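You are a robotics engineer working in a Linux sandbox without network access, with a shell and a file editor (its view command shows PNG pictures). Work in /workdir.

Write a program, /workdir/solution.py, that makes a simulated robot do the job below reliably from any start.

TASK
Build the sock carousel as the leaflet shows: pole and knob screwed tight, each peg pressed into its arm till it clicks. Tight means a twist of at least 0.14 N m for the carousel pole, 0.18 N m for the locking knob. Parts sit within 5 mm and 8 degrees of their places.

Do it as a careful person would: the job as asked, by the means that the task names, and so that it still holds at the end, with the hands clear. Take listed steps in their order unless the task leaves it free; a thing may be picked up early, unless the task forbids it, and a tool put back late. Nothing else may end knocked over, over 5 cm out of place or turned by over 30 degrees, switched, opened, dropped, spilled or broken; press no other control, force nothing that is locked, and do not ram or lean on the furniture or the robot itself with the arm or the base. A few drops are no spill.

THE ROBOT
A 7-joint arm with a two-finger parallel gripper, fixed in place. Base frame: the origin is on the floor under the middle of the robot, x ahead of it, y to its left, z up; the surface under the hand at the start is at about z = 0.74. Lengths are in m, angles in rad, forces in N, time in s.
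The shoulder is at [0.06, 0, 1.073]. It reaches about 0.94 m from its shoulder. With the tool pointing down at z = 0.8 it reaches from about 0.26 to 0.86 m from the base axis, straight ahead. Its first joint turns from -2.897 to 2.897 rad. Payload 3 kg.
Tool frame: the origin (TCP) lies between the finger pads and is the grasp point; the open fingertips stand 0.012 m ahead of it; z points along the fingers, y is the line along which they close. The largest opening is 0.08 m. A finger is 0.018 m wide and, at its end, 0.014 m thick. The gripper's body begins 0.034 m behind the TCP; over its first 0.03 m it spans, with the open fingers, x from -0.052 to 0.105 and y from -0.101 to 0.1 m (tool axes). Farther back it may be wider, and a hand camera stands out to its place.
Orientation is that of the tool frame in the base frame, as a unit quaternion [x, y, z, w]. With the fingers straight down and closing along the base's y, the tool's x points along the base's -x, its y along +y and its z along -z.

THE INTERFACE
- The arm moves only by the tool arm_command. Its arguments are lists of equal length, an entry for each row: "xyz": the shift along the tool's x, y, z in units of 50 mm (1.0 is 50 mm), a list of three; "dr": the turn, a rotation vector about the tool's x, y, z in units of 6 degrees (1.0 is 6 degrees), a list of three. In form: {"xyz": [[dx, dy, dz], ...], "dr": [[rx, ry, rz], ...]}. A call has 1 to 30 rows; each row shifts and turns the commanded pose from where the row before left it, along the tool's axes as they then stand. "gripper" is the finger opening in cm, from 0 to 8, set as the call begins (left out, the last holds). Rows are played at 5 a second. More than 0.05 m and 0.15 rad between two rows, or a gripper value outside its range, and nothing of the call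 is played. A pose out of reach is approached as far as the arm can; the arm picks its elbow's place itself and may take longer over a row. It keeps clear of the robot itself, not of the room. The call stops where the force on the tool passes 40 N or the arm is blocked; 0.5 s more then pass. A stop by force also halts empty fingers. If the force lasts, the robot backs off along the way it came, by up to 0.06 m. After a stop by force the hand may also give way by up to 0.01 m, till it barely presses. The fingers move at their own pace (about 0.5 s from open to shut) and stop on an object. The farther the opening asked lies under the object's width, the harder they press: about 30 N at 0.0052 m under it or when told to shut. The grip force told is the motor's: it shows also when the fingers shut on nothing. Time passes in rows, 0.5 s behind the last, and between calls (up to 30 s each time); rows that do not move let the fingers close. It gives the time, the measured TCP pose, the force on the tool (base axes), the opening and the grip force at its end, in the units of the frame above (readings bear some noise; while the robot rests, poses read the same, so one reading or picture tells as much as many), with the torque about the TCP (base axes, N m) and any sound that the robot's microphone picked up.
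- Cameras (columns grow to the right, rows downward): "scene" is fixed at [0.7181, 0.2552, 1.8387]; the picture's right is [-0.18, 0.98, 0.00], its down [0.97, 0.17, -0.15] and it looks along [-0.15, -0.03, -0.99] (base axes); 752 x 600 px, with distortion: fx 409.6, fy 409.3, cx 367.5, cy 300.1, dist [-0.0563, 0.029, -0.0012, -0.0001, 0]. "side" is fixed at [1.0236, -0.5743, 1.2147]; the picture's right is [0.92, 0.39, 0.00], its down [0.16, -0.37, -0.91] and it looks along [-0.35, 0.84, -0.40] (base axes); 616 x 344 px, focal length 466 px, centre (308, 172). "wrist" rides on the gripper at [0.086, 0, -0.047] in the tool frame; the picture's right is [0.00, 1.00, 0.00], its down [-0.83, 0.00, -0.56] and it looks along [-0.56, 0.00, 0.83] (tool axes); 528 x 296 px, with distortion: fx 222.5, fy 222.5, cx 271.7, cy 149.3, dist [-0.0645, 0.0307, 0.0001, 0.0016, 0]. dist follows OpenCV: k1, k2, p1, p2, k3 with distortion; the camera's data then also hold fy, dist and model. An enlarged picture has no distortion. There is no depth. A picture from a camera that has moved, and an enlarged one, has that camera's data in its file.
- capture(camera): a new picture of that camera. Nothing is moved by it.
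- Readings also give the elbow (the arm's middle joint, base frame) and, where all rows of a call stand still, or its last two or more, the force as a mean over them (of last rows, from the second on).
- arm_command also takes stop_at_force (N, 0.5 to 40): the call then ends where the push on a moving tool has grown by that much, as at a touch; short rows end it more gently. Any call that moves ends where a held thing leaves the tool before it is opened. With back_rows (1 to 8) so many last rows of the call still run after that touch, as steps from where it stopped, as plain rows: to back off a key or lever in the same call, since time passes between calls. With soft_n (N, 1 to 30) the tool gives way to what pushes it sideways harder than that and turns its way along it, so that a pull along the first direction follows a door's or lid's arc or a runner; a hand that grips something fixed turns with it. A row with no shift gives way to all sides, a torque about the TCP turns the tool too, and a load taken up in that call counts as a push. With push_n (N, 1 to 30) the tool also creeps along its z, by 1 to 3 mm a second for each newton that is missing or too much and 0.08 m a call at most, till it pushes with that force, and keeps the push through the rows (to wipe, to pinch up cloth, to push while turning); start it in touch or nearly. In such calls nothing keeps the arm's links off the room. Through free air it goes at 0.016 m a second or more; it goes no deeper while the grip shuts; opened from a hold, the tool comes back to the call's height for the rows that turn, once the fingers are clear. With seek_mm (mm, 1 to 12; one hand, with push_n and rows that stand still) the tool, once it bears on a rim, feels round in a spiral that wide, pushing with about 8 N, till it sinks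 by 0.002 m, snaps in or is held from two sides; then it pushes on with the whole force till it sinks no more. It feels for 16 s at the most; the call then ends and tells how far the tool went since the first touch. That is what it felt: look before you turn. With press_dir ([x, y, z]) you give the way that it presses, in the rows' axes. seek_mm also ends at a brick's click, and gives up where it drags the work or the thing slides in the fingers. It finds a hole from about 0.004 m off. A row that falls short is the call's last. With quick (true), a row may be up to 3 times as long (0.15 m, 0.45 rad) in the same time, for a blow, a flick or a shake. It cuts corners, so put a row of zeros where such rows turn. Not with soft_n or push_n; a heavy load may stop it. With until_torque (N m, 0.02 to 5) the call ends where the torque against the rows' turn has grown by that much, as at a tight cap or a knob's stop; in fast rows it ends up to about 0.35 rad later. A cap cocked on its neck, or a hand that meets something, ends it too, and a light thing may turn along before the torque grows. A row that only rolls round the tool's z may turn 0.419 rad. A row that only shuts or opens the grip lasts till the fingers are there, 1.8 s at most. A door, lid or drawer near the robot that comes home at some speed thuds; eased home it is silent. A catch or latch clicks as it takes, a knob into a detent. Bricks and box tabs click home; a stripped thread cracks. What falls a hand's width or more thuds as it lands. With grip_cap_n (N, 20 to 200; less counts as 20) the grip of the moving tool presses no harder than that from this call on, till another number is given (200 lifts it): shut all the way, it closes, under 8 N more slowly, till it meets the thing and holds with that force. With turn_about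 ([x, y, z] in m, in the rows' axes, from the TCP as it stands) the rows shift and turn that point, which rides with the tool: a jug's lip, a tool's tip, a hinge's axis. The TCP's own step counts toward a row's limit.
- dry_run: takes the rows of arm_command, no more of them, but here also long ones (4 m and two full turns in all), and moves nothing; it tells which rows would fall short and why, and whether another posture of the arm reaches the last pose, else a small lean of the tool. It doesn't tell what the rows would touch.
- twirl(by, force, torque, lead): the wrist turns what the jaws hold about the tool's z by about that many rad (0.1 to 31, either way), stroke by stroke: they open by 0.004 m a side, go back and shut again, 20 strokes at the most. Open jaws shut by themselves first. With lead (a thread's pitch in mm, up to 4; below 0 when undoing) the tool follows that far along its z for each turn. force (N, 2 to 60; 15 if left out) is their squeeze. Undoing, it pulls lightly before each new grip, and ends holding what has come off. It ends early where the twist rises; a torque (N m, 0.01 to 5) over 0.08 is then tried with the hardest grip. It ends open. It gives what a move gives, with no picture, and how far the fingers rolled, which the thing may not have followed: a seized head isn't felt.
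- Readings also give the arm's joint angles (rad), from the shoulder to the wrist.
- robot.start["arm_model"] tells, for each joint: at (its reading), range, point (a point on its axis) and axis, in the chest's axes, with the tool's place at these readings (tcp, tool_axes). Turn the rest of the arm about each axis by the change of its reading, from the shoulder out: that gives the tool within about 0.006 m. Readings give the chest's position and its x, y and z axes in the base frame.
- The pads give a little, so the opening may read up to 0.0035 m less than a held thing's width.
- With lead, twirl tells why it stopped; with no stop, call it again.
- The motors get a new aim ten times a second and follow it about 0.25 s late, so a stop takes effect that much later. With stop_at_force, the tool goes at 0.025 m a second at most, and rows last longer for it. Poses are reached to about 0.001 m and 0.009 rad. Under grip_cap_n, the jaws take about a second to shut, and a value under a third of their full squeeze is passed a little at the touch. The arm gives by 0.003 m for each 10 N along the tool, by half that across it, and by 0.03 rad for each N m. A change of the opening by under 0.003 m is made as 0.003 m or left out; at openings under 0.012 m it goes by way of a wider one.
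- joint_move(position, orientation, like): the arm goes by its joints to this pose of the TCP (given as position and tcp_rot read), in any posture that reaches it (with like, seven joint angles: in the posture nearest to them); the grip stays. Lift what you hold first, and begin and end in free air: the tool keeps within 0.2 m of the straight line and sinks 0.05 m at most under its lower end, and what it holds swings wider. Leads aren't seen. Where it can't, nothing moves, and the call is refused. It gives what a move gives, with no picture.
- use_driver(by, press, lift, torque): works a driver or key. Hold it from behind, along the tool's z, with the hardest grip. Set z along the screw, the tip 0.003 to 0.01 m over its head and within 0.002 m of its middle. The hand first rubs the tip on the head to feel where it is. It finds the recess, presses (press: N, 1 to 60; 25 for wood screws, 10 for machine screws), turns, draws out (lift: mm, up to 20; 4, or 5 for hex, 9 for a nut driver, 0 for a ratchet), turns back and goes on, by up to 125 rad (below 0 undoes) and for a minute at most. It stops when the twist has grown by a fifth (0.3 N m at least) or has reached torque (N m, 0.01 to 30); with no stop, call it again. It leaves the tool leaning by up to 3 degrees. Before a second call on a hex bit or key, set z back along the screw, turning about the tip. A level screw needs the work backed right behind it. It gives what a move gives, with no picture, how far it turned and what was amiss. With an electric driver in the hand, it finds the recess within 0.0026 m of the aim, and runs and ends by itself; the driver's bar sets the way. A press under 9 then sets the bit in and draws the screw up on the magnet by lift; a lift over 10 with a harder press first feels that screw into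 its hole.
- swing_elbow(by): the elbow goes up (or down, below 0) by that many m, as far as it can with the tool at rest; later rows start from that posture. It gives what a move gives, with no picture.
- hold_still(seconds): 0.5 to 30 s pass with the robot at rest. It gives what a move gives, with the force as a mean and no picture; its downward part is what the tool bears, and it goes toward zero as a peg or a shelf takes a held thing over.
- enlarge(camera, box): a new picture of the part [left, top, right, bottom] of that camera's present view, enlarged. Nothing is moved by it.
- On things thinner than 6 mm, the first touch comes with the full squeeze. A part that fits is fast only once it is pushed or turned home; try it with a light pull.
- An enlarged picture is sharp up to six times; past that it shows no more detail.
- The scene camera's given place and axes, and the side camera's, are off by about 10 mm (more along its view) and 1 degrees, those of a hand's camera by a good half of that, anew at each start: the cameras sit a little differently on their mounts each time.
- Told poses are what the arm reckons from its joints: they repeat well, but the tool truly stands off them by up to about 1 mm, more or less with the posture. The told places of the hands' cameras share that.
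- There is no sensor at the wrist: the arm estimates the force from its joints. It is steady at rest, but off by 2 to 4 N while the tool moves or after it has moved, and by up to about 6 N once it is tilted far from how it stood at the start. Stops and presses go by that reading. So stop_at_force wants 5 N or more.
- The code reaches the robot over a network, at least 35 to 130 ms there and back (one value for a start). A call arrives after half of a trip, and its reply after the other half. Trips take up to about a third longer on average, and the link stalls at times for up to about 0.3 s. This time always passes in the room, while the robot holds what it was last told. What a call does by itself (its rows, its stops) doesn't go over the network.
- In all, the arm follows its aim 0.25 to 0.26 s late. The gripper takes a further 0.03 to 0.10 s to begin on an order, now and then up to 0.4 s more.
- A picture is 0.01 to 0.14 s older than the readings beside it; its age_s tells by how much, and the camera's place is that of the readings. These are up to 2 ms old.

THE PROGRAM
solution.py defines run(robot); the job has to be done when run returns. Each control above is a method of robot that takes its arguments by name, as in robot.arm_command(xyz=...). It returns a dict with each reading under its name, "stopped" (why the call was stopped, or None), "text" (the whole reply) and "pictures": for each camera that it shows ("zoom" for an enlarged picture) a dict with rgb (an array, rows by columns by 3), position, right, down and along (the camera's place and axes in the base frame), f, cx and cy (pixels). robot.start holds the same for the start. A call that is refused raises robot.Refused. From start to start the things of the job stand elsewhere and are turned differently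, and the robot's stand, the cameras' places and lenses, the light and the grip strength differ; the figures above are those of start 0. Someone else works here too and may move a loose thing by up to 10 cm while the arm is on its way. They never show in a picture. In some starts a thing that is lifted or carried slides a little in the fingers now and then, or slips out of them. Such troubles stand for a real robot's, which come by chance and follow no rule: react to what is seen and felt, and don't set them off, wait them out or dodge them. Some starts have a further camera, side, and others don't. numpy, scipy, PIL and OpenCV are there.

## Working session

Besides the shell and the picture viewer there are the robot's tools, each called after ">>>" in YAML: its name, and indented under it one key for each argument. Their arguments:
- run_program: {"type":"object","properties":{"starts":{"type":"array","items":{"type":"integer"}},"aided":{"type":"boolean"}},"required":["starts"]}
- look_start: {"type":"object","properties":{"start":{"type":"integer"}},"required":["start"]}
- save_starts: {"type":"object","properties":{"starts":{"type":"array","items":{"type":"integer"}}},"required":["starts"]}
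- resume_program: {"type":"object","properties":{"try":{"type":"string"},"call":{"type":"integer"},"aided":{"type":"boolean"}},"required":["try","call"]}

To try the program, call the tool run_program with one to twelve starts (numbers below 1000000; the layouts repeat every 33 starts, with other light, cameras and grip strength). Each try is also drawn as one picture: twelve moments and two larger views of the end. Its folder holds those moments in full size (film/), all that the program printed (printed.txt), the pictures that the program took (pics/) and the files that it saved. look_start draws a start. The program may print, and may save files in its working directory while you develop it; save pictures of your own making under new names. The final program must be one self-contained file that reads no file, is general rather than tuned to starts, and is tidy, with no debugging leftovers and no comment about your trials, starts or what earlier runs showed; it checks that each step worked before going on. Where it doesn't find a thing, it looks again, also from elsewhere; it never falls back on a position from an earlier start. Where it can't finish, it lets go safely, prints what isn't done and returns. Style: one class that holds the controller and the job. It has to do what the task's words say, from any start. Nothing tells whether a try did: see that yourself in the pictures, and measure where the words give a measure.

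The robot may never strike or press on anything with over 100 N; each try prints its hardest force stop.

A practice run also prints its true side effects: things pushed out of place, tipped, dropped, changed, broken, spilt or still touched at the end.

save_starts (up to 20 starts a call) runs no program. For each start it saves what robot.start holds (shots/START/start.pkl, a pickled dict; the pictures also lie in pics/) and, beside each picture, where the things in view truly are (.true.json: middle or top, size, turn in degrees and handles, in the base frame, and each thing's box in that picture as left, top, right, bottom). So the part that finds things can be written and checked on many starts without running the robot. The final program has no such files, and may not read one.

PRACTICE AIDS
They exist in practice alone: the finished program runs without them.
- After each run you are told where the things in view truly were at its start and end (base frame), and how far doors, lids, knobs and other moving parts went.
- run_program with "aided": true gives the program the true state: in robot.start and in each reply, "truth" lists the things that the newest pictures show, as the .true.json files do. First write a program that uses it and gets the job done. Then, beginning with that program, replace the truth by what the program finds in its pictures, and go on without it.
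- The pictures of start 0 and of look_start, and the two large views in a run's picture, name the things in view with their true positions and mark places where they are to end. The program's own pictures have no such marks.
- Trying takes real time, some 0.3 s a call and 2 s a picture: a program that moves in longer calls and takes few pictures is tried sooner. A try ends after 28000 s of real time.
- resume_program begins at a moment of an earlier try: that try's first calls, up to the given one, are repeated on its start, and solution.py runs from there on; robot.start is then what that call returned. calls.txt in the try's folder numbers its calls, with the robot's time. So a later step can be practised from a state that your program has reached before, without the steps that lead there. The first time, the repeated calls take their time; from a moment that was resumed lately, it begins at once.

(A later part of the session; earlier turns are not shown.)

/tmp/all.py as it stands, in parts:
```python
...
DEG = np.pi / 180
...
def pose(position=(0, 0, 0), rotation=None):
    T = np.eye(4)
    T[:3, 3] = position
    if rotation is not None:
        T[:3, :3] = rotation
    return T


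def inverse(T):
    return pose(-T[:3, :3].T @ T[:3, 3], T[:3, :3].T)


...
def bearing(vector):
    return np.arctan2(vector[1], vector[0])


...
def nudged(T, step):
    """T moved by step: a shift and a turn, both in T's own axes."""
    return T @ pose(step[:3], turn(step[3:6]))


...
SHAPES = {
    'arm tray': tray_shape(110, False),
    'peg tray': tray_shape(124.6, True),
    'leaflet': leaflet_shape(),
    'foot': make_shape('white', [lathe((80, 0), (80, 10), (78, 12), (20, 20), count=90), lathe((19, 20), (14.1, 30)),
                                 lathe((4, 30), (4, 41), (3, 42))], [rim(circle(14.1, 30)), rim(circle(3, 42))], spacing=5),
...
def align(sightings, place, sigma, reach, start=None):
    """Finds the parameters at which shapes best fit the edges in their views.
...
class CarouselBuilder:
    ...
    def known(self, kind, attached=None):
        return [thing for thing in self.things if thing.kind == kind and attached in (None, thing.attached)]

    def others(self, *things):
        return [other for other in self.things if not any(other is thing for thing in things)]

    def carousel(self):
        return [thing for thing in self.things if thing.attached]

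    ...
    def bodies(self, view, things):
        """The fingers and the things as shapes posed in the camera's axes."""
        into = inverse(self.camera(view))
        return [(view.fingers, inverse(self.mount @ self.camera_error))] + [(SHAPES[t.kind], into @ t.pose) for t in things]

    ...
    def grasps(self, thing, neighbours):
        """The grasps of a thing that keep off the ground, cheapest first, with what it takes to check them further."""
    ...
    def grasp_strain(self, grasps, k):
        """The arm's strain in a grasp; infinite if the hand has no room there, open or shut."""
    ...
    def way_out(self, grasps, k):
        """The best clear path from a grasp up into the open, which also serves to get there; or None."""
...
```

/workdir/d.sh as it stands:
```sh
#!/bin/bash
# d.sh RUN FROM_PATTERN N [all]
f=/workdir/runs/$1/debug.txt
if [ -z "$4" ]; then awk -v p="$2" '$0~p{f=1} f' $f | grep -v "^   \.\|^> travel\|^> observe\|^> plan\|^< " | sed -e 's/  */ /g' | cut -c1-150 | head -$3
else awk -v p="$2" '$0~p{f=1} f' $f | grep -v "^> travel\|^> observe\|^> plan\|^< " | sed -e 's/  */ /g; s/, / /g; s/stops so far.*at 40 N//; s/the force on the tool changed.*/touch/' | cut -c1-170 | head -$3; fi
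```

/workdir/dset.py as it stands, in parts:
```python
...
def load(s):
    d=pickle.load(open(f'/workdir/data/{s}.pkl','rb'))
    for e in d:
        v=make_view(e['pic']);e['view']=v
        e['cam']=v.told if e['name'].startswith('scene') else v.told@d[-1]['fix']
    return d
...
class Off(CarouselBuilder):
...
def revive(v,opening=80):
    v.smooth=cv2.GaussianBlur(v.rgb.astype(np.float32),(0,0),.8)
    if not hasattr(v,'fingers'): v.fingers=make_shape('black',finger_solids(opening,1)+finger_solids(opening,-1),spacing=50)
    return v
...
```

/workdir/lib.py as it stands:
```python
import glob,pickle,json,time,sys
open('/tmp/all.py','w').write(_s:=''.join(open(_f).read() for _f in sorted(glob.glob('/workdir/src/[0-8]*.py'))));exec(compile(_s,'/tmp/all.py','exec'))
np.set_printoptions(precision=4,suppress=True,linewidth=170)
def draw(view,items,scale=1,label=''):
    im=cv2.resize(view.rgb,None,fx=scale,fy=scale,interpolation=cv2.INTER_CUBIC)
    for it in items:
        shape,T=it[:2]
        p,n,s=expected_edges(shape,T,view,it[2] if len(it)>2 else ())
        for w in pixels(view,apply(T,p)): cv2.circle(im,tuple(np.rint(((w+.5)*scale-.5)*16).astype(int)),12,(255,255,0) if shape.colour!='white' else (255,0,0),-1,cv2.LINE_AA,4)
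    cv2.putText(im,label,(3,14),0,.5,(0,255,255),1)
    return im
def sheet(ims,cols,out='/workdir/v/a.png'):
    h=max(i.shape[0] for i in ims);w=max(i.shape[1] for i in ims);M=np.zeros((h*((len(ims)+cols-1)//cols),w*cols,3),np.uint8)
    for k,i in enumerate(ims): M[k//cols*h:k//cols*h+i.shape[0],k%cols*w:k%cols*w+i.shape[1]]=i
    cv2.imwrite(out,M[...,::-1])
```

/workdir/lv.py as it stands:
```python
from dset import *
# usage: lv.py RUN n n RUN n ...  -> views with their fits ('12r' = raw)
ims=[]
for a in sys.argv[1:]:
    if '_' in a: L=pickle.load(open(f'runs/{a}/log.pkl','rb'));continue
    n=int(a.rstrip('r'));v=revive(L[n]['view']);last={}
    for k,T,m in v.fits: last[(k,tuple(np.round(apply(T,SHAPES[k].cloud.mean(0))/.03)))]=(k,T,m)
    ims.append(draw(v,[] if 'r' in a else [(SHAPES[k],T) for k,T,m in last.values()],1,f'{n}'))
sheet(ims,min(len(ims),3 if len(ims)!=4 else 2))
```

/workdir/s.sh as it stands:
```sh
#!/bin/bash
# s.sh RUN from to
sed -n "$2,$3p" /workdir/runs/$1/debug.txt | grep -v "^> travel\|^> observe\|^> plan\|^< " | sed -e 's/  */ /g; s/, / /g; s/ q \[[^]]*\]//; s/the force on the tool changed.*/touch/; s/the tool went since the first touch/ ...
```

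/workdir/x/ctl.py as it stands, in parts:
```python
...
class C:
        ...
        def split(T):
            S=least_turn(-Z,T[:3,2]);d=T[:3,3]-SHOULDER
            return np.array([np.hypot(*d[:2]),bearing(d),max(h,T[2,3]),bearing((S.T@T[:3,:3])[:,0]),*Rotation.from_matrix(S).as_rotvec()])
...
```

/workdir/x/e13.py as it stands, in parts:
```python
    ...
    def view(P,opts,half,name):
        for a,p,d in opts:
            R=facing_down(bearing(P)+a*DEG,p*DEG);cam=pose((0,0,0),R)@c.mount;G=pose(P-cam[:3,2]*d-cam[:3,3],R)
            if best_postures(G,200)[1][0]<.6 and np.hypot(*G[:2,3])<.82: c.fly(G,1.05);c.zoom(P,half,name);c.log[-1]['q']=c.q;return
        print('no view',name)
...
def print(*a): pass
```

View /workdir/v/a.png

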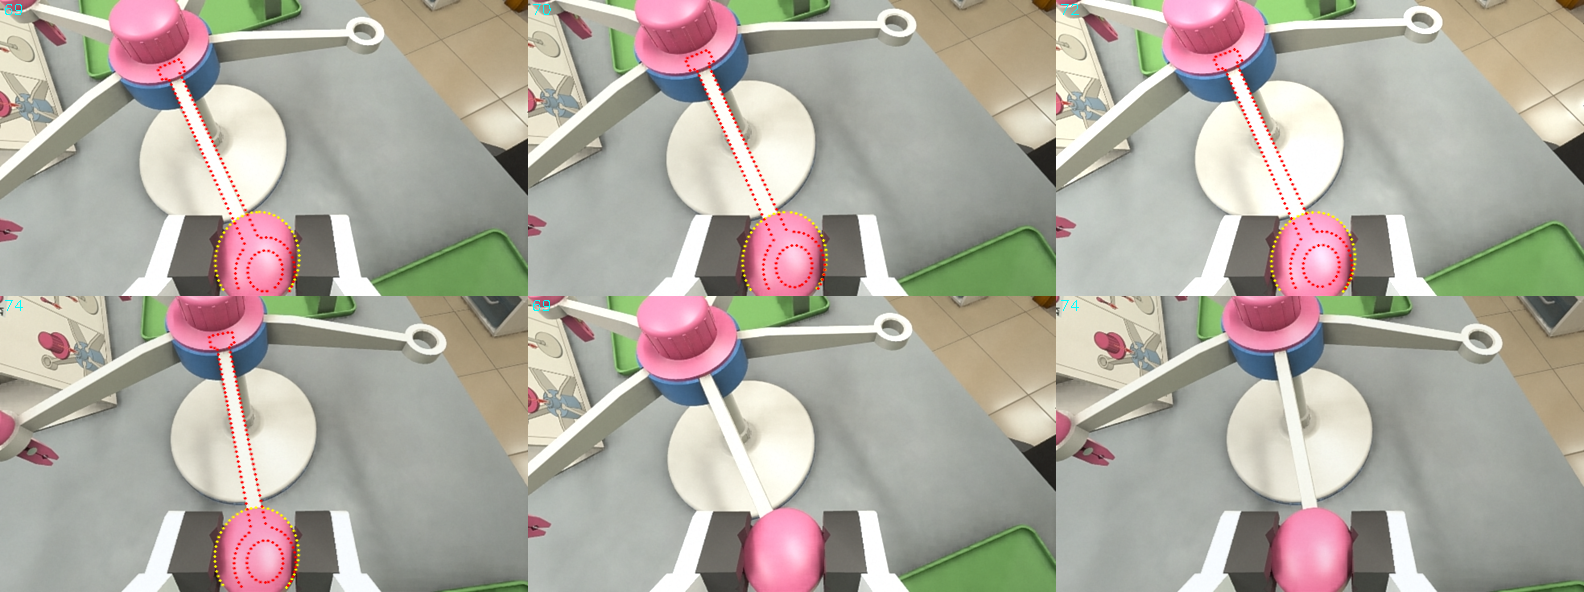

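```bash
cd /workdir && awk '/^> screw_knob/{f=1} f' runs/025_start6/debug.txt | grep -n "fit foot\|fit arm\|^> press\|^> insert\|^!\|^> put_down\|check_seated" | sed -e 's/  */ /g' | cut -c1-150 | head -50; n=$(grep -n "^> press_peg" runs/025_start6/debug.txt | sed -n 3p | cut -d: -f1); ./s.sh 025_start6 $((n-14)) $((n+22))
```

```text
32: fit foot [53] match [0.92 0.02 0. 0.08 0.08 0. 0. ] n 334 [-1.9 -1.1 -0. ] [ 0. -0. -1.3 -0. ] at [364.1 598.5 739.7] tilt 0.0
33: fit foot [53] match [0.9 0.02 0. 0.06 0. 0.05 0. ] n 331 [-1.9 -0.8 -0. ] [-0. 0. -0. -0.] at [364.2 598.7 739.7] tilt 0.0
34: fit foot [53] match [0.94 0.89 0.89 0.25 0.29 0.88 0. ] n 324 [-2.4 -0.4 0. ] [-0. -0. 7.6 0. ] at [363.6 599.1 739.8] tilt 0.0
35: fit foot [53] match [0.96 0.87 0.89 0.25 0.33 0.88 0. ] n 330 [-2.5 -0.5 0. ] [-0. -0. -4.4 -0. ] at [363.5 599.1 739.8] tilt 0.0
36: fit foot [53] match [0.98 0.29 0. 0.06 0.06 0.02 0.67] n 326 [-1.9 -0.9 -0. ] [-0. -0. -2.5 -0. ] at [364.2 598.7 739.7] tilt 0.0
37: fit foot [53] match [0.92 0.17 0. 0.08 0.02 0.02 0. ] n 324 [-2. -1.1 -0. ] [ 0. -0. 0.7 0. ] at [364.1 598.5 739.7] tilt 0.0
57:> insert
62: fit arm [55] match [0.87] n 112 [ 2.2 0.1 -1.1] [-0.2 -0.3 0.3 0. ] at [365.5 598.1 895. ] tilt 1.2
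66: fit arm [56] match [0.8] n 107 [0.1 0.3 0.1] [-0. 0. 0.1 0. ] at [365.6 598.2 895. ] tilt 1.3
75:> check_seated peg peg
79:> press_peg peg
107:> insert
112: fit arm [59] match [1.] n 101 [-0.6 4.5 0.3] [-0.4 -2. 2.1 0. ] at [364.5 596.7 892.3] tilt 0.6
116: fit arm [60] match [0.86] n 105 [ 0.2 0.5 -0.7] [-0.2 -0.3 0.4 0. ] at [364.9 596.9 890.9] tilt 0.9
124:> check_seated peg peg
128:> press_peg peg
161:> insert
167: fit arm [63] match [0.92] n 73 [ 0.9 0.8 -1.8] [-0.4 0.3 -0.3 0. ] at [366.4 599. 895.6] tilt 1.8
171: fit arm [64] match [0.91] n 67 [0.1 0. 0.3] [-0.2 -0. -0.1 -0. ] at [366.6 599.2 895.8] tilt 1.8
177:> check_seated peg peg
181:> press_peg peg
225:> put_down
251:> insert
257: fit arm [69] match [0.84] n 61 [ 0. -2.8 0.2] [ 0.3 0.1 -0.6 -0. ] at [364. 599.3 897.2] tilt 1.6
261: fit arm [70] match [0.83] n 64 [-0. -0.9 -0.1] [-0. -0.1 -0.5 -0. ] at [363.9 598.9 896.8] tilt 1.5
270:! insert RuntimeError('the peg does not go in')
273:> insert
278: fit arm [71] match [0.63] n 62 [ 0. -1.2 0.1] [ 0. 0.1 -0.6 -0. ] at [363.8 598.7 897.1] tilt 1.5
282: fit arm [72] match [0.66] n 65 [ 0. -0.6 0.1] [-0.1 0.1 -0.5 -0. ] at [363.7 598.2 897.5] tilt 1.6
291:! insert RuntimeError('the peg does not go in')
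293:> insert
298: fit arm [73] match [0.82] n 62 [-0. -1.2 -0. ] [-0. -0.1 -0.6 -0. ] at [363.7 597.9 897.2] tilt 1.5
302: fit arm [74] match [0.95] n 65 [-0. -0.4 -0.1] [-0. -0.2 -0.2 -0. ] at [363.7 597.7 896.7] tilt 1.3
311:! insert RuntimeError('the peg does not go in')
313:> put_down False
341:> insert
346: fit arm [76] match [0.95] n 113 [-0. 0.8 -1. ] [-0.7 -0.4 -0.5 0. ] at [363.3 595.6 894.6] tilt 1.1
350: fit arm [77] match [0.96] n 112 [-0.1 0.3 -0.6] [-0.1 0.1 -0.3 0. ] at [363.2 594.7 894.3] tilt 1.3
359:> check_seated peg peg
363:> press_peg peg
393:! pick RuntimeError('the fingers met something on their way to the peg')
417:> put_down
452:> insert
457: fit arm [83] match [0.93] n 138 [ 1.7 -0.3 0.5] [ 0.7 -1.4 -0.3 -0. ] at [364.9 597.2 893.9] tilt 0.7
461: fit arm [84] match [0.94] n 138 [ 0.4 -0.3 -0. ] [-0.2 0.2 -0. -0. ] at [364.4 597. 894.3] tilt 0.6
470:! insert RuntimeError('the peg does not go in')
473:> insert
478: fit arm [85] match [0.93] n 137 [-0.2 -0.4 0.1] [ 0.2 -0.2 -0.1 -0. ] at [364.4 597.2 893.9] tilt 0.7
482: fit arm [86] match [0.93] n 138 [ 0.6 -0.1 -0.4] [-0.3 0.2 -0. -0. ] at [364. 596.7 894. ] tilt 0.5
488:! insert RuntimeError('the peg does not go in')
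 fit arm [63] match [0.92] n 73 [ 0.9 0.8 -1.8] [-0.4 0.3 -0.3 0. ] at [366.4 599. 895.6] tilt 1.8
 .261 765.4 [464.7 500.2 964.9] F [1.3 -2.0 0.3] Mz 0.2 o 0.0206
look 64
 fit peg [64] match [0.95] n 61 [ 0.3 0.6 -0.1] [-0. 0. 0.7 -4.3] at [461.6 501.4 910.4] tilt 0.7
 fit arm [64] match [0.91] n 67 [0.1 0. 0.3] [-0.2 -0. -0.1 -0. ] at [366.6 599.2 895.8] tilt 1.8
 .262 766.5 [464.5 500.2 959.6] F [1.2 -1.8 1.1] Mz 0.16 o 0.0206
 .263 768.7 [465.6 500.6 924.3] F [2.7 -3.3 1.6] Mz 0.15 o 0.0206
> release
 .264 769.5 [464.8 500.7 924.6] F [0.9 -1.4 0.6] Mz 0.15 o 0.0316
 .265 770.7 [498.9 491.3 952.2] F [0.8 -2.6 -1.8] Mz 0.18 o 0.0316
> check_seated peg peg
look 65
 fit peg [65] match [1.] n 50 [-0. -0.6 0.3] [ 1. -0.3 0.4 34.8] at [462.2 501.4 856.5] tilt 0.8
> press_peg peg
 .266 772.0 [498.9 491.3 953.2] F [0.0 -2.5 -2.1] Mz 0.19 o 0.0
 .267 775.7 [461.9 501.8 973.8] F [1.4 -1.3 0.1] Mz 0.09 o 0.0
 .268 776.5 [462. 501.1 938.8] F [1.9 -0.7 1.9] Mz 0.11 o 0.0
 .269 778.2 [462.7 501.5 926.4] F [2.3 -0.3 3.2] Mz 0.01 o 0.0 stopped in row 5: touch
 .270 779.0 [462.9 501.4 925.6] F [2.1 -0.4 9.6] Mz -0.02 o 0.0
 .271 779.9 [462.7 501.3 925.1] F [2.2 -0.1 11.5] Mz -0.01 o 0.0
 .272 780.7 [462.7 501.7 924.7] F [2.1 -0.7 15.4] Mz -0.01 o 0.0
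 .273 781.5 [462.9 501.9 924.4] F [1.7 -0.8 18.1] Mz 0.01 o 0.0
 .274 782.3 [464.1 501.6 923.8] F [2.8 -1.8 20.7] Mz 0.04 o 0.0 heard: snap
 .275 784.1 [462. 500. 957.9] F [1.0 -0.9 -1.0] Mz -0.05 o 0.0
> attach peg
> pick peg
 plan peg [678. 571. 753.] c3.5 slant 19 lean -12 w22 o36 stage 2 in_hand [51.6 1.6 4.1]
 .276 802.4 [461.9 500. 957.6] F [1.0 -0.9 -0.9] Mz -0.06 o 0.036
 .277 807.0 [678. 583.6 826.1] F [3.0 0.4 1.2] Mz 0.05 o 0.036
look 66
 fit peg [66] match [0.96] n 80 [ 0.6 0. -0.4] [-0.7 -0.8 -1.1 -8.3] at [669.7 535.1 747.7] tilt 81.8
```

```bash
cd /workdir && ./s.sh 025_start6 838 965 | grep -v "^ \.\(36[0-9]\|37[0-9]\)" | head -110; python3 lv.py 025_start6 82 84 86
```

```text
 .357 1084.9 [727.9 503.2 820.4] F [1.9 0.6 0.9] Mz -0.19 o 0.025
look 79
 fit peg [79] match [1.] n 76 [-4.5 1.5 3.4] [-1.6 -3.7 -0.5 -5.9] at [705.9 512.2 749.8] tilt 74.6
 fit peg [67 79] match [0.52 1. ] n 122 [ 0.5 -0.3 1.9] [-0.8 -0.5 -0.1 -5.7] at [706.5 511.8 751.3] tilt 73.9
 plan peg [741. 502. 762.] c2.8 slant 38 lean 0 w22 o36 stage 2 in_hand [-48.4 0. -10.4]
 .358 1099.8 [728. 503.2 820.4] F [1.8 0.6 1.0] Mz -0.17 o 0.036
 .359 1100.8 [748.4 499. 832.3] F [1.6 0.5 -0.1] Mz -0.17 o 0.036
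! pick RuntimeError('the fingers met something on their way to the peg')
> attach peg
> pick peg
 plan peg [741. 502. 762.] c3.7 slant 30 lean 0 w25 o39 rough stage 2 in_hand [-50.5 -0. -6.5]
look 80
 fit peg [80] match [0.97] n 72 [ 0. 0.4 -1.1] [-0.5 0.2 -0.1 -3.7] at [706.5 512.1 750.3] tilt 73.9
 fit peg [79 80] match [1. 0.97] n 148 [-0.4 -0.1 -0.8] [-0.3 0.5 -0.2 -5.2] at [706. 512.2 749.8] tilt 74.3
 plan peg [741. 503. 760.] c3.7 slant 23 lean 0 w28 o42 rough stage 2 in_hand [-51.6 -0. -0.2]
> put_down
> release
> pick peg
 plan peg [ 66. 654. 756.] c1.1 slant 38 lean 0 w22 o36 2 in_hand [36.5 -0. 40. ]
look 81
 fit peg [81] match [0.2] n 81 [ 4.6 -2.7 -1.3] [ 0.1 0.2 -2. -1.6] at [102.6 631.4 749.3] tilt 81.9
 fit peg [80 81] match [0. 0.19] n 80 [-0.2 0.3 -0.3] [-0.1 -0.3 1.1 4.1] at [102.8 632.3 749.2] tilt 82.2
 found peg [ 64.6 645.3 755.4] tilt 82 merit 1.63
 plan peg [ 65. 645. 755.] c0.9 slant 30 lean 0 w22 o36 2 in_hand [41.2 0. 34.8]
look 82
 fit peg [82] match [0.95] n 83 [ 0.5 -0.4 0.1] [-1.4 4.6 1.6 40.3] at [ 79.7 610.6 750.2] tilt 81.9
 fit peg [81 82] match [0.78 0.95] n 164 [-0.2 0.4 -0.4] [-2.8 3.9 0.7 40.7] at [ 79.5 610.9 750.4] tilt 82.9
 plan peg [ 65. 645. 755.] c0.9 slant 30 lean 0 w22 o36 2 in_hand [41.5 0. 34.4]
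 .380 1183.3 [ 58.8 658.9 819.9] F [0.3 0.7 -0.6] Mz -0.03 o 0.0362
 .381 1186.3 [ 58.5 660.1 759.7] F [1.2 0.1 0.9] Mz -0.1 o 0.0362
 .382 1187.4 [ 58.5 660. 759.5] F [1.3 0.0 0.8] Mz -0.11 o 0.0208
 .383 1190.4 [ 58.3 660.2 819.3] F [1.0 0.1 -1.2] Mz -0.09 o 0.0208
> insert
 .384 1196.1 [304.4 476.9 973. ] F [-0.6 -1.0 -0.2] Mz 0.19 o 0.0208
look 83
 fit peg [83] match [0.98] n 58 [ 1.4 0.6 -0.1] [-0.2 0.6 -0.2 -5.5] at [302.5 477.1 917.4] tilt 0.4
 fit arm [83] match [0.93] n 138 [ 1.7 -0.3 0.5] [ 0.7 -1.4 -0.3 -0. ] at [364.9 597.2 893.9] tilt 0.7
 .385 1197.2 [302.7 475.5 967.1] F [-0.5 -1.9 0.4] Mz 0.09 o 0.0208
look 84
 fit peg [84] match [0.98] n 58 [ 0.6 -0.1 0. ] [-0. -0.2 0.2 40.4] at [300.6 476.7 912.5] tilt 0.7
 fit arm [84] match [0.94] n 138 [ 0.4 -0.3 -0. ] [-0.2 0.2 -0. -0. ] at [364.4 597. 894.3] tilt 0.6
 .386 1198.3 [303. 475. 961.5] F [0.2 -1.5 0.2] Mz 0.15 o 0.0208
 .387 1199.2 [302.8 475.1 961.3] F [0.1 -1.6 0.2] Mz 0.15 o 0.0208
 .388 1200.0 [301.9 475.3 961.2] F [1.1 -1.1 -0.1] Mz 0.19 o 0.0208
 .389 1200.8 [302.2 475.3 961.1] F [0.8 -1.0 -0.1] Mz 0.2 o 0.0208
 .390 1202.1 [302.7 474.8 954.6] F [0.9 -1.2 4.0] Mz 0.13 o 0.0208 stopped in row 3: touch
 .391 1219.1 [303.2 471.8 953.6] F [-1.4 -1.6 5.5] Mz 0.01 o 0.0208 went: [0.0007 -0.0029 -0.0006]
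 .392 1220.2 [303.9 471.8 954.1] F [0.4 -2.6 3.4] Mz -0.04 o 0.0208 stopped in row 2: touch
 .393 1221.6 [302.5 471. 972.1] F [0.3 -3.6 -0.4] Mz -0.08 o 0.0208
! insert RuntimeError('the peg does not go in')
> attach peg
> insert
 .394 1222.8 [301.6 474.5 972.5] F [0.9 -3.8 -1.0] Mz -0.03 o 0.0208
look 85
 fit peg [85] match [0.98] n 58 [ 0.4 -0.4 -0.2] [-0.6 1.7 0.2 -4.2] at [299.8 473.1 918.3] tilt 1.9
 fit arm [85] match [0.93] n 137 [-0.2 -0.4 0.1] [ 0.2 -0.2 -0.1 -0. ] at [364.4 597.2 893.9] tilt 0.7
 .395 1223.9 [302. 474.6 965.9] F [0.4 -2.8 0.5] Mz 0.15 o 0.0208
look 86
 fit peg [86] match [0.98] n 58 [ 0.2 -0.1 -0.2] [-0.6 1.8 0.4 -4.4] at [300. 475.1 911.6] tilt 0.2
 fit arm [86] match [0.93] n 138 [ 0.6 -0.1 -0.4] [-0.3 0.2 -0. -0. ] at [364. 596.7 894. ] tilt 0.5
 .396 1225.0 [302. 474.6 960.2] F [0.5 -3.2 1.7] Mz 0.15 o 0.0208
 .397 1226.3 [301.9 474.6 953.9] F [0.0 -2.6 4.3] Mz 0.2 o 0.0208 stopped in row 4: touch
 .398 1243.3 [303. 475.6 952.6] F [-1.1 -3.7 4.9] Mz -0.02 o 0.0208 went: [0.001 0.001 -0.0015]
 .399 1244.4 [302.8 475.5 952.6] F [-0.4 -2.7 2.8] Mz 0.01 o 0.0208 stopped in row 2: touch
 .400 1245.8 [303.6 475.8 971.9] F [-1.2 -1.7 -0.3] Mz 0.08 o 0.0208
! insert RuntimeError('the peg does not go in')
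> attach peg
> insert
 .401 1247.1 [302.7 474.7 971.8] F [-1.2 -1.2 -0.5] Mz 0.09 o 0.0208
look 87
 fit peg [87] match [0.98] n 57 [-0.5 -0.7 -0.1] [-0.9 2.2 0.7 41. ] at [300.1 474.8 918.6] tilt 0.7
 fit arm [87] match [0.96] n 139 [ 0.2 0. -0.9] [-0.5 0.5 -0.1 -0. ] at [364.1 596.4 894.3] tilt 0.8
 .402 1248.2 [302.3 474.7 963.3] F [1.7 -0.1 1.4] Mz 0.22 o 0.0208
look 88
 fit peg [88] match [0.95] n 56 [-0.7 -0.6 -0.4] [-1. 2.7 0.4 -1.2] at [300.1 474.5 910. ] tilt 0.4
 fit arm [88] match [0.96] n 139 [ 0.3 -0.2 -0.3] [-0.2 0.1 -0.1 -0. ] at [363.9 596.2 894.2] tilt 0.9
 .403 1249.4 [302.3 475.2 958. ] F [0.4 1.0 -0.3] Mz 0.36 o 0.0208
 .404 1250.2 [302.3 475. 958. ] F [0.6 0.9 -0.4] Mz 0.33 o 0.0208
 .405 1251.0 [302.3 475. 957.9] F [0.5 0.9 -0.3] Mz 0.33 o 0.0208
 .406 1251.9 [301.1 475.1 959.1] F [0.7 1.8 -0.5] Mz 0.38 o 0.0208
 .407 1253.2 [301.1 474.8 952.6] F [0.8 -0.7 1.6] Mz 0.21 o 0.0208 stopped in row 4: touch
 .408 1270.4 [297. 474.4 913.8] F [1.0 -1.6 4.5] Mz 0.14 o 0.0208 went: [-0.0041 -0.0001 -0.0388] stopped in row 2: it sank and bears again or is held from two sides; the
 .409 1271.4 [296.9 474.5 922.3] F [0.8 -1.7 -0.4] Mz 0.08 o 0.0208
```

View /workdir/v/a.png

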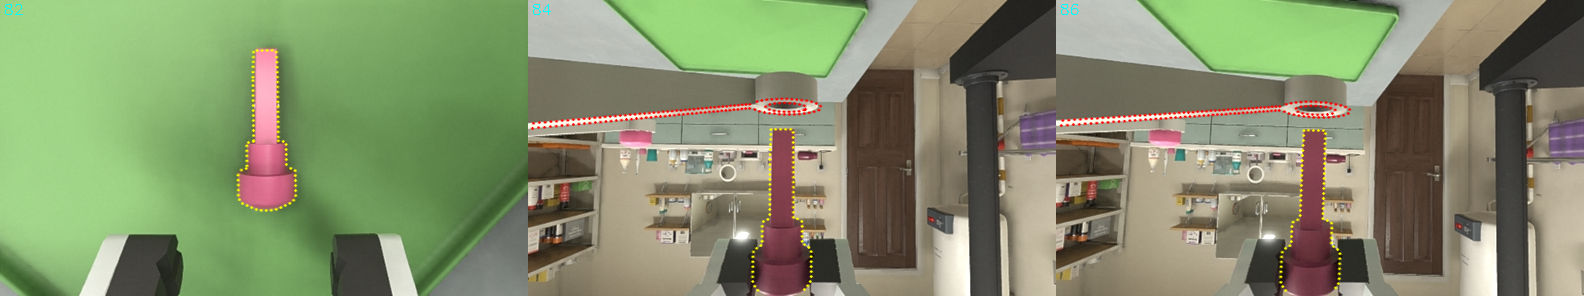

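```bash
cd /workdir && grep "  plan peg" runs/025_start4/debug.txt | cut -c1-120; cat > t3.py <<'E'
from dset import *
L=pickle.load(open('runs/025_start4/log.pkl','rb'))
c=Off();c.things=[Record(kind=k,pose=T,attached=k in('foot','pole') or T[2,3]>.8,misses=[]) for k,T in L[-1]['things']]
for t in c.things: print(t.kind,t.pose[:3,3],round(bearing(t.pose[:3,0])/DEG),t.attached)
peg=c.known('peg',False)[0]
for skip in ([],[t for t in c.known('peg',True)],c.carousel()):
    g=c.grasps(peg,c.others(peg,*skip))
    ok=[k for k in g.order if np.isfinite(c.grasp_strain(g,k))]
    ok2=[k for k in ok if c.way_out(g,k)]
    print(len(g.order),len(ok),len(ok2))
    for k in ok[:6]: print('  slant %.0f az %.0f'%(np.arccos(-g.tools[k][2,2])/DEG,bearing(g.tools[k][:3,2])/DEG),g.tools[k][:3,0],g.strains[k],bool(c.way_out(g,k)))
E
python3 t3.py
```

```text
  plan peg [564.  65. 785.] c1.2 slant 0 lean 0 w22 o36   2 in_hand [ 0. -0. 62.]
  plan peg [565.  67. 785.] c0.7 slant 0 lean 0 w22 o36   2 in_hand [ 0. -0. 62.]
  plan peg [751.  29. 754.] c3.0 slant 8 lean 0 w22 o36   2 in_hand [50.3 -0.  23.3]
  plan peg [751.  31. 760.] c1.8 slant 8 lean 0 w22 o36   2 in_hand [-51.    0.   18.6]
  plan peg [750.  32. 759.] c2.9 slant 15 lean 0 w22 o36   2 in_hand [-50.4   0.   22.9]
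  plan peg [723. -11. 760.] c4.0 slant 0 lean 0 w11 o25  stage 4 in_hand [24.   0.   8.2]
  plan peg [723. -11. 760.] c3.7 slant 0 lean 0 w11 o25  stage 4 in_hand [24.   0.   8.8]
  plan peg [712. 147. 759.] c0.9 slant 38 lean 0 w22 o36   2 in_hand [36.5  0.  37. ]
  plan peg [711. 146. 756.] c0.8 slant 30 lean 0 w22 o36   2 in_hand [41.3  0.  34.6]
  plan peg [682.  12. 754.] c4.6 slant 30 lean 0 w34 o48 rough stage 3 in_hand [ 18.7 -36.9  27.5]
  plan peg [680.  10. 754.] c4.2 slant 15 lean 0 w34 o48 rough stage 4 in_hand [ 23.5 -37.1  20.6]
  plan peg [711. 143. 755.] c0.9 slant 30 lean 0 w22 o36   2 in_hand [41.  0. 35.]
  plan peg [707. 140. 755.] c0.9 slant 30 lean 0 w22 o36   2 in_hand [42.  -0.  36.6]
peg tray [0.6634 0.1261 0.74  ] -33 False
foot [0.4585 0.2477 0.7394] -1 True
leaflet [0.8076 0.4382 0.74  ] -23 False
arm tray [0.2146 0.4426 0.74  ] 140 False
arm [0.4573 0.246  0.8946] -1 True
arm [0.459  0.2475 0.8968] -145 True
arm [0.4583 0.2479 0.8949] 72 True
arm [0.4601 0.2482 0.8945] 144 True
arm [0.4604 0.2481 0.8955] -74 True
hub [0.4584 0.2471 0.891 ] 144 True
knob [0.4578 0.2471 0.918 ] 0 True
peg [0.5021 0.377  0.8584] -78 True
peg [0.3495 0.329  0.8566] -126 True
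peg [0.5221 0.0948 0.7471] -42 False
peg [0.594  0.2444 0.8564] -46 True
peg [0.4975 0.1174 0.8567] -148 True
pole [0.4576 0.2475 0.7697] -1 True
3348 0 0
3348 0 0
3348 96 96
  slant 0 az 0 [-0.9985 -0.0555  0.    ] 0.5146988130329176 True
  slant 0 az 0 [-0.9788  0.2048  0.    ] 0.5155554362154933 True
  slant 0 az 0 [-0.9501 -0.312   0.    ] 0.5141934239320232 True
  slant 0 az 0 [-0.8924  0.4512  0.    ] 0.5167543585587675 True
  slant 0 az 0 [-0.837  -0.5473  0.    ] 0.5140306717829614 True
  slant 0 az 0 [-0.7452  0.6668  0.    ] 0.5159804008237991 True
```

```bash
cd /workdir && grep -ho "heard.*" runs/025*/debug.txt | sort | uniq -c; head -5 runs/025_start6/calls.txt; tail -2 runs/025_start6/calls.txt; for s in 2 3 4 6 11; do grep "heard: snap" runs/025_start$s/debug.txt | sed 's/.*F \[[^,]*, [^,]*, \([^]]*\)\].*/\1/' | tr '\n' ' '; echo; done; ./d.sh 025_start2 calibrate 24 a
```

```text
     19 heard: snap
      1 heard: snap stopped in row 4: the force on the tool changed by as much as was asked; the commanded pose now lies on the ro
      2 heard: snap stopped in row 5: the force on the tool changed by as much as was asked; the commanded pose now lies on the ro
      2 heard: snap stopped in row 6: the force on the tool changed by as much as was asked; the commanded pose now lies on the ro
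1 1.6 s arm_command
2 3.5 s arm_command
3 3.6 s enlarge
4 9.0 s arm_command
5 9.1 s enlarge
509 1286.1 s arm_command
510 1287.3 s arm_command
19.7 13.1 21.7 20.5 20.8 
17.8 14.8 14.0 2.7 15.6 
16.7 8.6 17.1 1.1 
15.3 20.1 20.7 1.1 21.5 
17.3 13.2 17.0 3.1 4.5 
> calibrate foot
 .7 17.3 [332.1 537.6 930.4] F [-0.2 -0.4 -0.2] Mz 0.03 o 0.08 q [1.3 0.3 -0.2 2.0 0.1 0.8 1.0]
look 4
 .8 19.4 [337. 487.9 820.1] F [0.2 -0.4 0.8] Mz 0.12 o 0.08 q [1.2 0.5 -0.2 2.2 0.1 0.5 0.9]
look 5
 .9 23.3 [337.5 487.7 819.9] F [0.0 0.1 -0.7] Mz -0.08 o 0.08 q [0.9 0.5 0.2 2.2 -0.2 0.5 -0.7]
look 6
 .10 25.4 [384.5 501. 930.3] F [-0.6 0.0 0.1] Mz -0.17 o 0.08 q [0.8 0.3 0.2 2.0 -0.1 0.8 -0.8]
look 7
 .11 29.5 [336. 487.7 929.5] F [1.7 0.1 -0.6] Mz -0.15 o 0.08 q [0.6 0.3 0.5 2.2 -0.2 0.8 -2.4]
look 8
 .12 31.4 [337. 487.6 819.8] F [-1.1 0.3 0.1] Mz -0.01 o 0.08 q [0.7 0.5 0.3 2.2 -0.3 0.5 -2.3]
look 9
! calibrate RuntimeError('the views of the foot do not agree')
> survey
 .13 34.1 [ 336.8 487.7 1180.4] F [-0.5 -0.5 -0.1] Mz -0.03 o 0.08 q [0.6 -0.0 0.5 1.8 0.0 1.4 -2.5]
> view_from 0.6
 .14 35.1 [ 337.3 487.6 1180.1] F [-0.5 -0.3 -1.0] Mz -0.07 o 0.08 q [0.6 -0.0 0.5 1.8 0.0 1.4 -2.5] out of reach approached as far as the arm can: row 1
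 .15 37.9 [ 338.2 466. 1238.8] F [1.6 0.2 0.0] Mz -0.1 o 0.08 q [0.7 -0.4 0.3 2.3 0.3 0.5 -3.4]
look 10
 found peg tray [698.2 374.8 764.3] tilt 0 merit 1.82
 found arm tray [ 77.2 524.1 748.7] tilt 0 merit 1.70
 found leaflet [626.7 720. 880. ] tilt 0 merit 1.71
 found foot [360.1 497.3 748.5] tilt 0 merit 2.00
```

```bash
cd /workdir && cat > t3.py <<'E'
from dset import *
def cal(views,centre,sched,sig=(.005,.008,.01)):
    c=Off();values=None
    for count, reach in sched:
        result = align([(SHAPES['foot'], view, c.bodies(view, [])) for view in views[:count]],
                           lambda x: [inverse(nudged(view.told, x)) @ pose(centre + (x[6], x[7], 0)) for view in views[:count]],
                           [sig[0]] * 3 + [sig[1]] * 3 + [sig[2]] * 2, reach, values)
        values = result.values
    return np.round(result.matches,2),np.round(values*1e3,1)
for run in sorted(glob.glob('runs/02[45]_start*')):
  if '024' in run and not run.endswith('t2'): continue
  L=pickle.load(open(run+'/log.pkl','rb'));lines=open(run+'/debug.txt').read().split('> calibrate')[1:]
  for l in lines:
    n=int(l.split('look ')[1].split()[0]);views=[revive(L[k]['view']) for k in range(n,n+6)];centre=[T for k,T in L[n]['things'] if k=='foot'][0][:3,3]
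    print(run[5:],n,*cal(views,centre,((1,.025),(6,.008),(6,.002))))
    print('           ',*cal(views,centre,((1,.025),(2,.01),(4,.02),(6,.012),(6,.002))))
E
python3 t3.py
```

```text
024_start2 4 [0.88 0.92 0.98 0.96 0.68 0.88] [ -3.9   4.7  -6.1 -13.5  -8.2  13.    8.7   7. ]
            [0.88 0.92 0.98 0.96 0.68 0.88] [ -3.9   4.7  -6.1 -13.5  -8.2  13.    8.7   7. ]
025_start1 1 [0.95 0.88 0.91 0.9  0.97 0.95] [-5.   0.2  4.3 -6.4 -0.5 -6.8  5.1 -1.5]
            [0.95 0.88 0.91 0.9  0.97 0.95] [-5.   0.2  4.3 -6.4 -0.5 -6.8  5.1 -1.5]
025_start11 1 [0.92 0.95 0.91 0.91 0.97 0.92] [  0.3  -4.5  -4.1  -4.2 -11.1  -9.9  -2.2  -8.9]
            [0.92 0.95 0.91 0.92 0.97 0.92] [  0.3  -4.5  -4.1  -4.2 -11.1  -9.9  -2.2  -8.9]
025_start2 4 [0.95 0.91 0.99 0.96 0.44 0.87] [ -3.4   4.6  -6.4 -13.4  -9.6  16.6   8.3   4.9]
            [0.95 0.91 0.99 0.96 0.44 0.87] [ -3.4   4.6  -6.4 -13.4  -9.6  16.6   8.3   4.9]
025_start2 11 [1.   0.95 0.75 0.75 0.88 0.75] [ -3.8   5.7  -5.9  -9.6  -8.5  10.8 -14.7  -4.4]
            [1.   0.95 0.74 0.75 0.87 0.75] [ -3.8   5.7  -5.9  -9.7  -8.5  10.8 -14.7  -4.4]
025_start3 3 [0.96 0.88 0.88 0.84 0.95 0.9 ] [ 0.2 -2.4 -6.1 -4.5 10.3 -1.1 -6.5  0.3]
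            [0.96 0.88 0.87 0.85 0.95 0.9 ] [ 0.2 -2.4 -6.1 -4.5 10.3 -1.1 -6.5  0.3]
025_start4 2 [0.95 0.22 0.23 0.2  0.2  0.26] [-2.1  1.3  4.7 -0.7 -4.3  2.7 -1.4 -2.1]
            [0.95 0.28 0.24 0.28 0.25 0.24] [ 0.6  1.5  4.   1.8 -0.6  4.3 -1.   1.6]
025_start4 14 [0.94 0.92 0.93 0.93 0.94 0.93] [ 2.8  0.4  5.5 -5.5 -0.3 -3.4  5.1 -0.2]
            [0.94 0.92 0.93 0.93 0.94 0.93] [ 2.8  0.4  5.5 -5.5 -0.3 -3.4  5.1 -0.2]
025_start6 2 [0.9  0.96 0.83 0.88 0.95 0.88] [  7.3  -2.9   7.3 -12.3  -0.9   1.8  -4.6   4.9]
            [0.9  0.96 0.83 0.88 0.95 0.88] [  7.3  -2.9   7.3 -12.3  -0.9   1.8  -4.6   4.9]
```

```bash
cd /workdir && cat > t3.py <<'E'
from dset import *
def cal(views,centre,sched,sig=(.005,.008,.01)):
    c=Off();values=None
    for count, reach in sched:
        result = align([(SHAPES['foot'], view, c.bodies(view, [])) for view in views[:count]],
                           lambda x: [inverse(nudged(view.told, x)) @ pose(centre + (x[6], x[7], 0)) for view in views[:count]],
                           [sig[0]] * 3 + [sig[1]] * 3 + [sig[2]] * 2, reach, values)
        values = result.values
    return result
def cal2(views,centre,v0):
    c=Off();values=np.append(v0,np.zeros(18))
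    for reach in (.003,.002):
        result = align([(SHAPES['foot'], view, c.bodies(view, [])) for view in views],
                           lambda x: [inverse(nudged(view.told, x)) @ pose(centre + (x[6], x[7], 0)+x[8+3*k:11+3*k]) for k,view in enumerate(views)],
                           [.005] * 3 + [.008] * 3 + [.01] * 2+[.0005]*18, reach, values)
        values = result.values
    return result
for run in ['runs/024_start2','runs/025_start2','runs/025_start3','runs/025_start6']:
  L=pickle.load(open(run+'/log.pkl','rb'));lines=open(run+'/debug.txt').read().split('> calibrate')[1:]
  for l in lines:
    n=int(l.split('look ')[1].split()[0]);views=[revive(L[k]['view']) for k in range(n,n+6)];centre=[T for k,T in L[n]['things'] if k=='foot'][0][:3,3]
    r=cal(views,centre,((1,.025),(6,.008),(6,.002)));print(run,np.round(r.values[:6]*1e3,1),np.round((centre[:2]+r.values[6:8])*1e3,1));r=cal2(views,centre,r.values)
    print(np.round(r.matches,2),np.round(r.values[:6]*1e3,1),np.round((centre[:2]+r.values[6:8])*1e3,1),np.round(r.values[8:]*1e3,1).reshape(6,3).tolist())
E
python3 t3.py; grep -h age_s runs/025_start2/pics/*.json | head -3; ls runs/025_start2/pics | head -5
```

```text
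runs/024_start2 [ -3.9   4.7  -6.1 -13.5  -8.2  13. ] [344.9 492.5]
[0.96 0.92 0.98 0.96 0.98 0.9 ] [ -4.5   4.8  -6.4 -13.7  -4.4   6.7] [345.1 492.5] [[0.6, -0.3, -0.1], [-0.5, 0.1, 0.6], [-0.3, 0.2, 0.3], [0.0, -0.0, -0.6], [0.6, -0.3, -0.4], [-0.3, 0.3, 0.2]]
runs/025_start2 [ -3.4   4.6  -6.4 -13.4  -9.6  16.6] [344.8 492.4]
[1.   0.91 0.99 0.96 0.97 0.91] [ -4.3   4.8  -6.4 -13.6  -4.5   7.5] [345.1 492.4] [[0.6, -0.3, -0.2], [-0.6, 0.2, 0.5], [-0.2, 0.3, 0.2], [0.1, -0.1, -0.6], [0.6, -0.4, -0.3], [-0.4, 0.4, 0.3]]
runs/025_start2 [-3.8  5.7 -5.9 -9.6 -8.5 10.8] [345.1 492.8]
[1.   0.94 0.86 0.96 0.94 0.76] [ -4.9   5.5  -6.3 -11.3  -3.    6.3] [345.4 492.6] [[0.3, -0.2, -0.2], [-0.3, -0.0, 0.2], [-0.2, 0.4, 0.4], [-0.1, -0.2, -0.8], [0.2, -0.3, -0.3], [0.0, 0.4, 0.6]]
runs/025_start3 [ 0.2 -2.4 -6.1 -4.5 10.3 -1.1] [441.6 372.2]
[0.95 0.87 0.87 0.94 0.95 0.9 ] [ 0.4 -2.4 -6.3 -4.7  8.9  1.6] [441.6 372.4] [[-0.0, -0.1, -0.5], [0.2, -0.0, 0.0], [0.1, -0.4, 0.1], [-0.3, 0.3, -0.1], [-0.1, 0.2, -0.1], [0.1, 0.0, 0.5]]
runs/025_start6 [  7.3  -2.9   7.3 -12.3  -0.9   1.8] [365.8 599. ]
[0.97 0.96 0.83 0.96 0.94 0.89] [  7.3  -2.7   7.  -11.9  -0.5   0.3] [365.9 599. ] [[0.4, -0.3, -0.3], [-0.2, -0.0, 0.3], [-0.2, -0.1, 0.3], [-0.3, 0.1, -0.4], [0.2, 0.2, -0.3], [0.1, 0.1, 0.4]]
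{"position": [0.2895, 0.5547, 1.8249], "right": [-0.6592, -0.752, 0.0], "down": [-0.7453, 0.6533, -0.133], "along": [0.1, -0.0876, -0.9911], "f": 515.9, "cx": 367.5, "cy": 300.1, "fy": 515.6, "dist": [-0.0563, 0.029, -0.0012, -0.0001, 0], "model": "radial", "age_s": 0.069}
{"position": [1.4283, -0.2347, 1.2752], "right": [0.5603, 0.8283, 0.0], "down": [0.2711, -0.1834, -0.9449], "along": [-0.7827, 0.5295, -0.3273], "f": 472.6, "cx": 308.0, "cy": 172.0, "age_s": 0.051}
{"position": [0.1316, 0.4369, 1.0942], "right": [-0.0045, 1.0, -0.0013], "down": [0.824, 0.0044, 0.5666], "along": [0.5666, 0.0015, -0.824], "f": 222.5, "cx": 271.7, "cy": 149.3, "fy": 222.5, "dist": [-0.0645, 0.0307, 0.0001, 0.0016, 0], "model": "radial", "age_s": 0.044}
000_scene.json
000_scene.png
000_side.json
000_side.png
000_wrist.json
```

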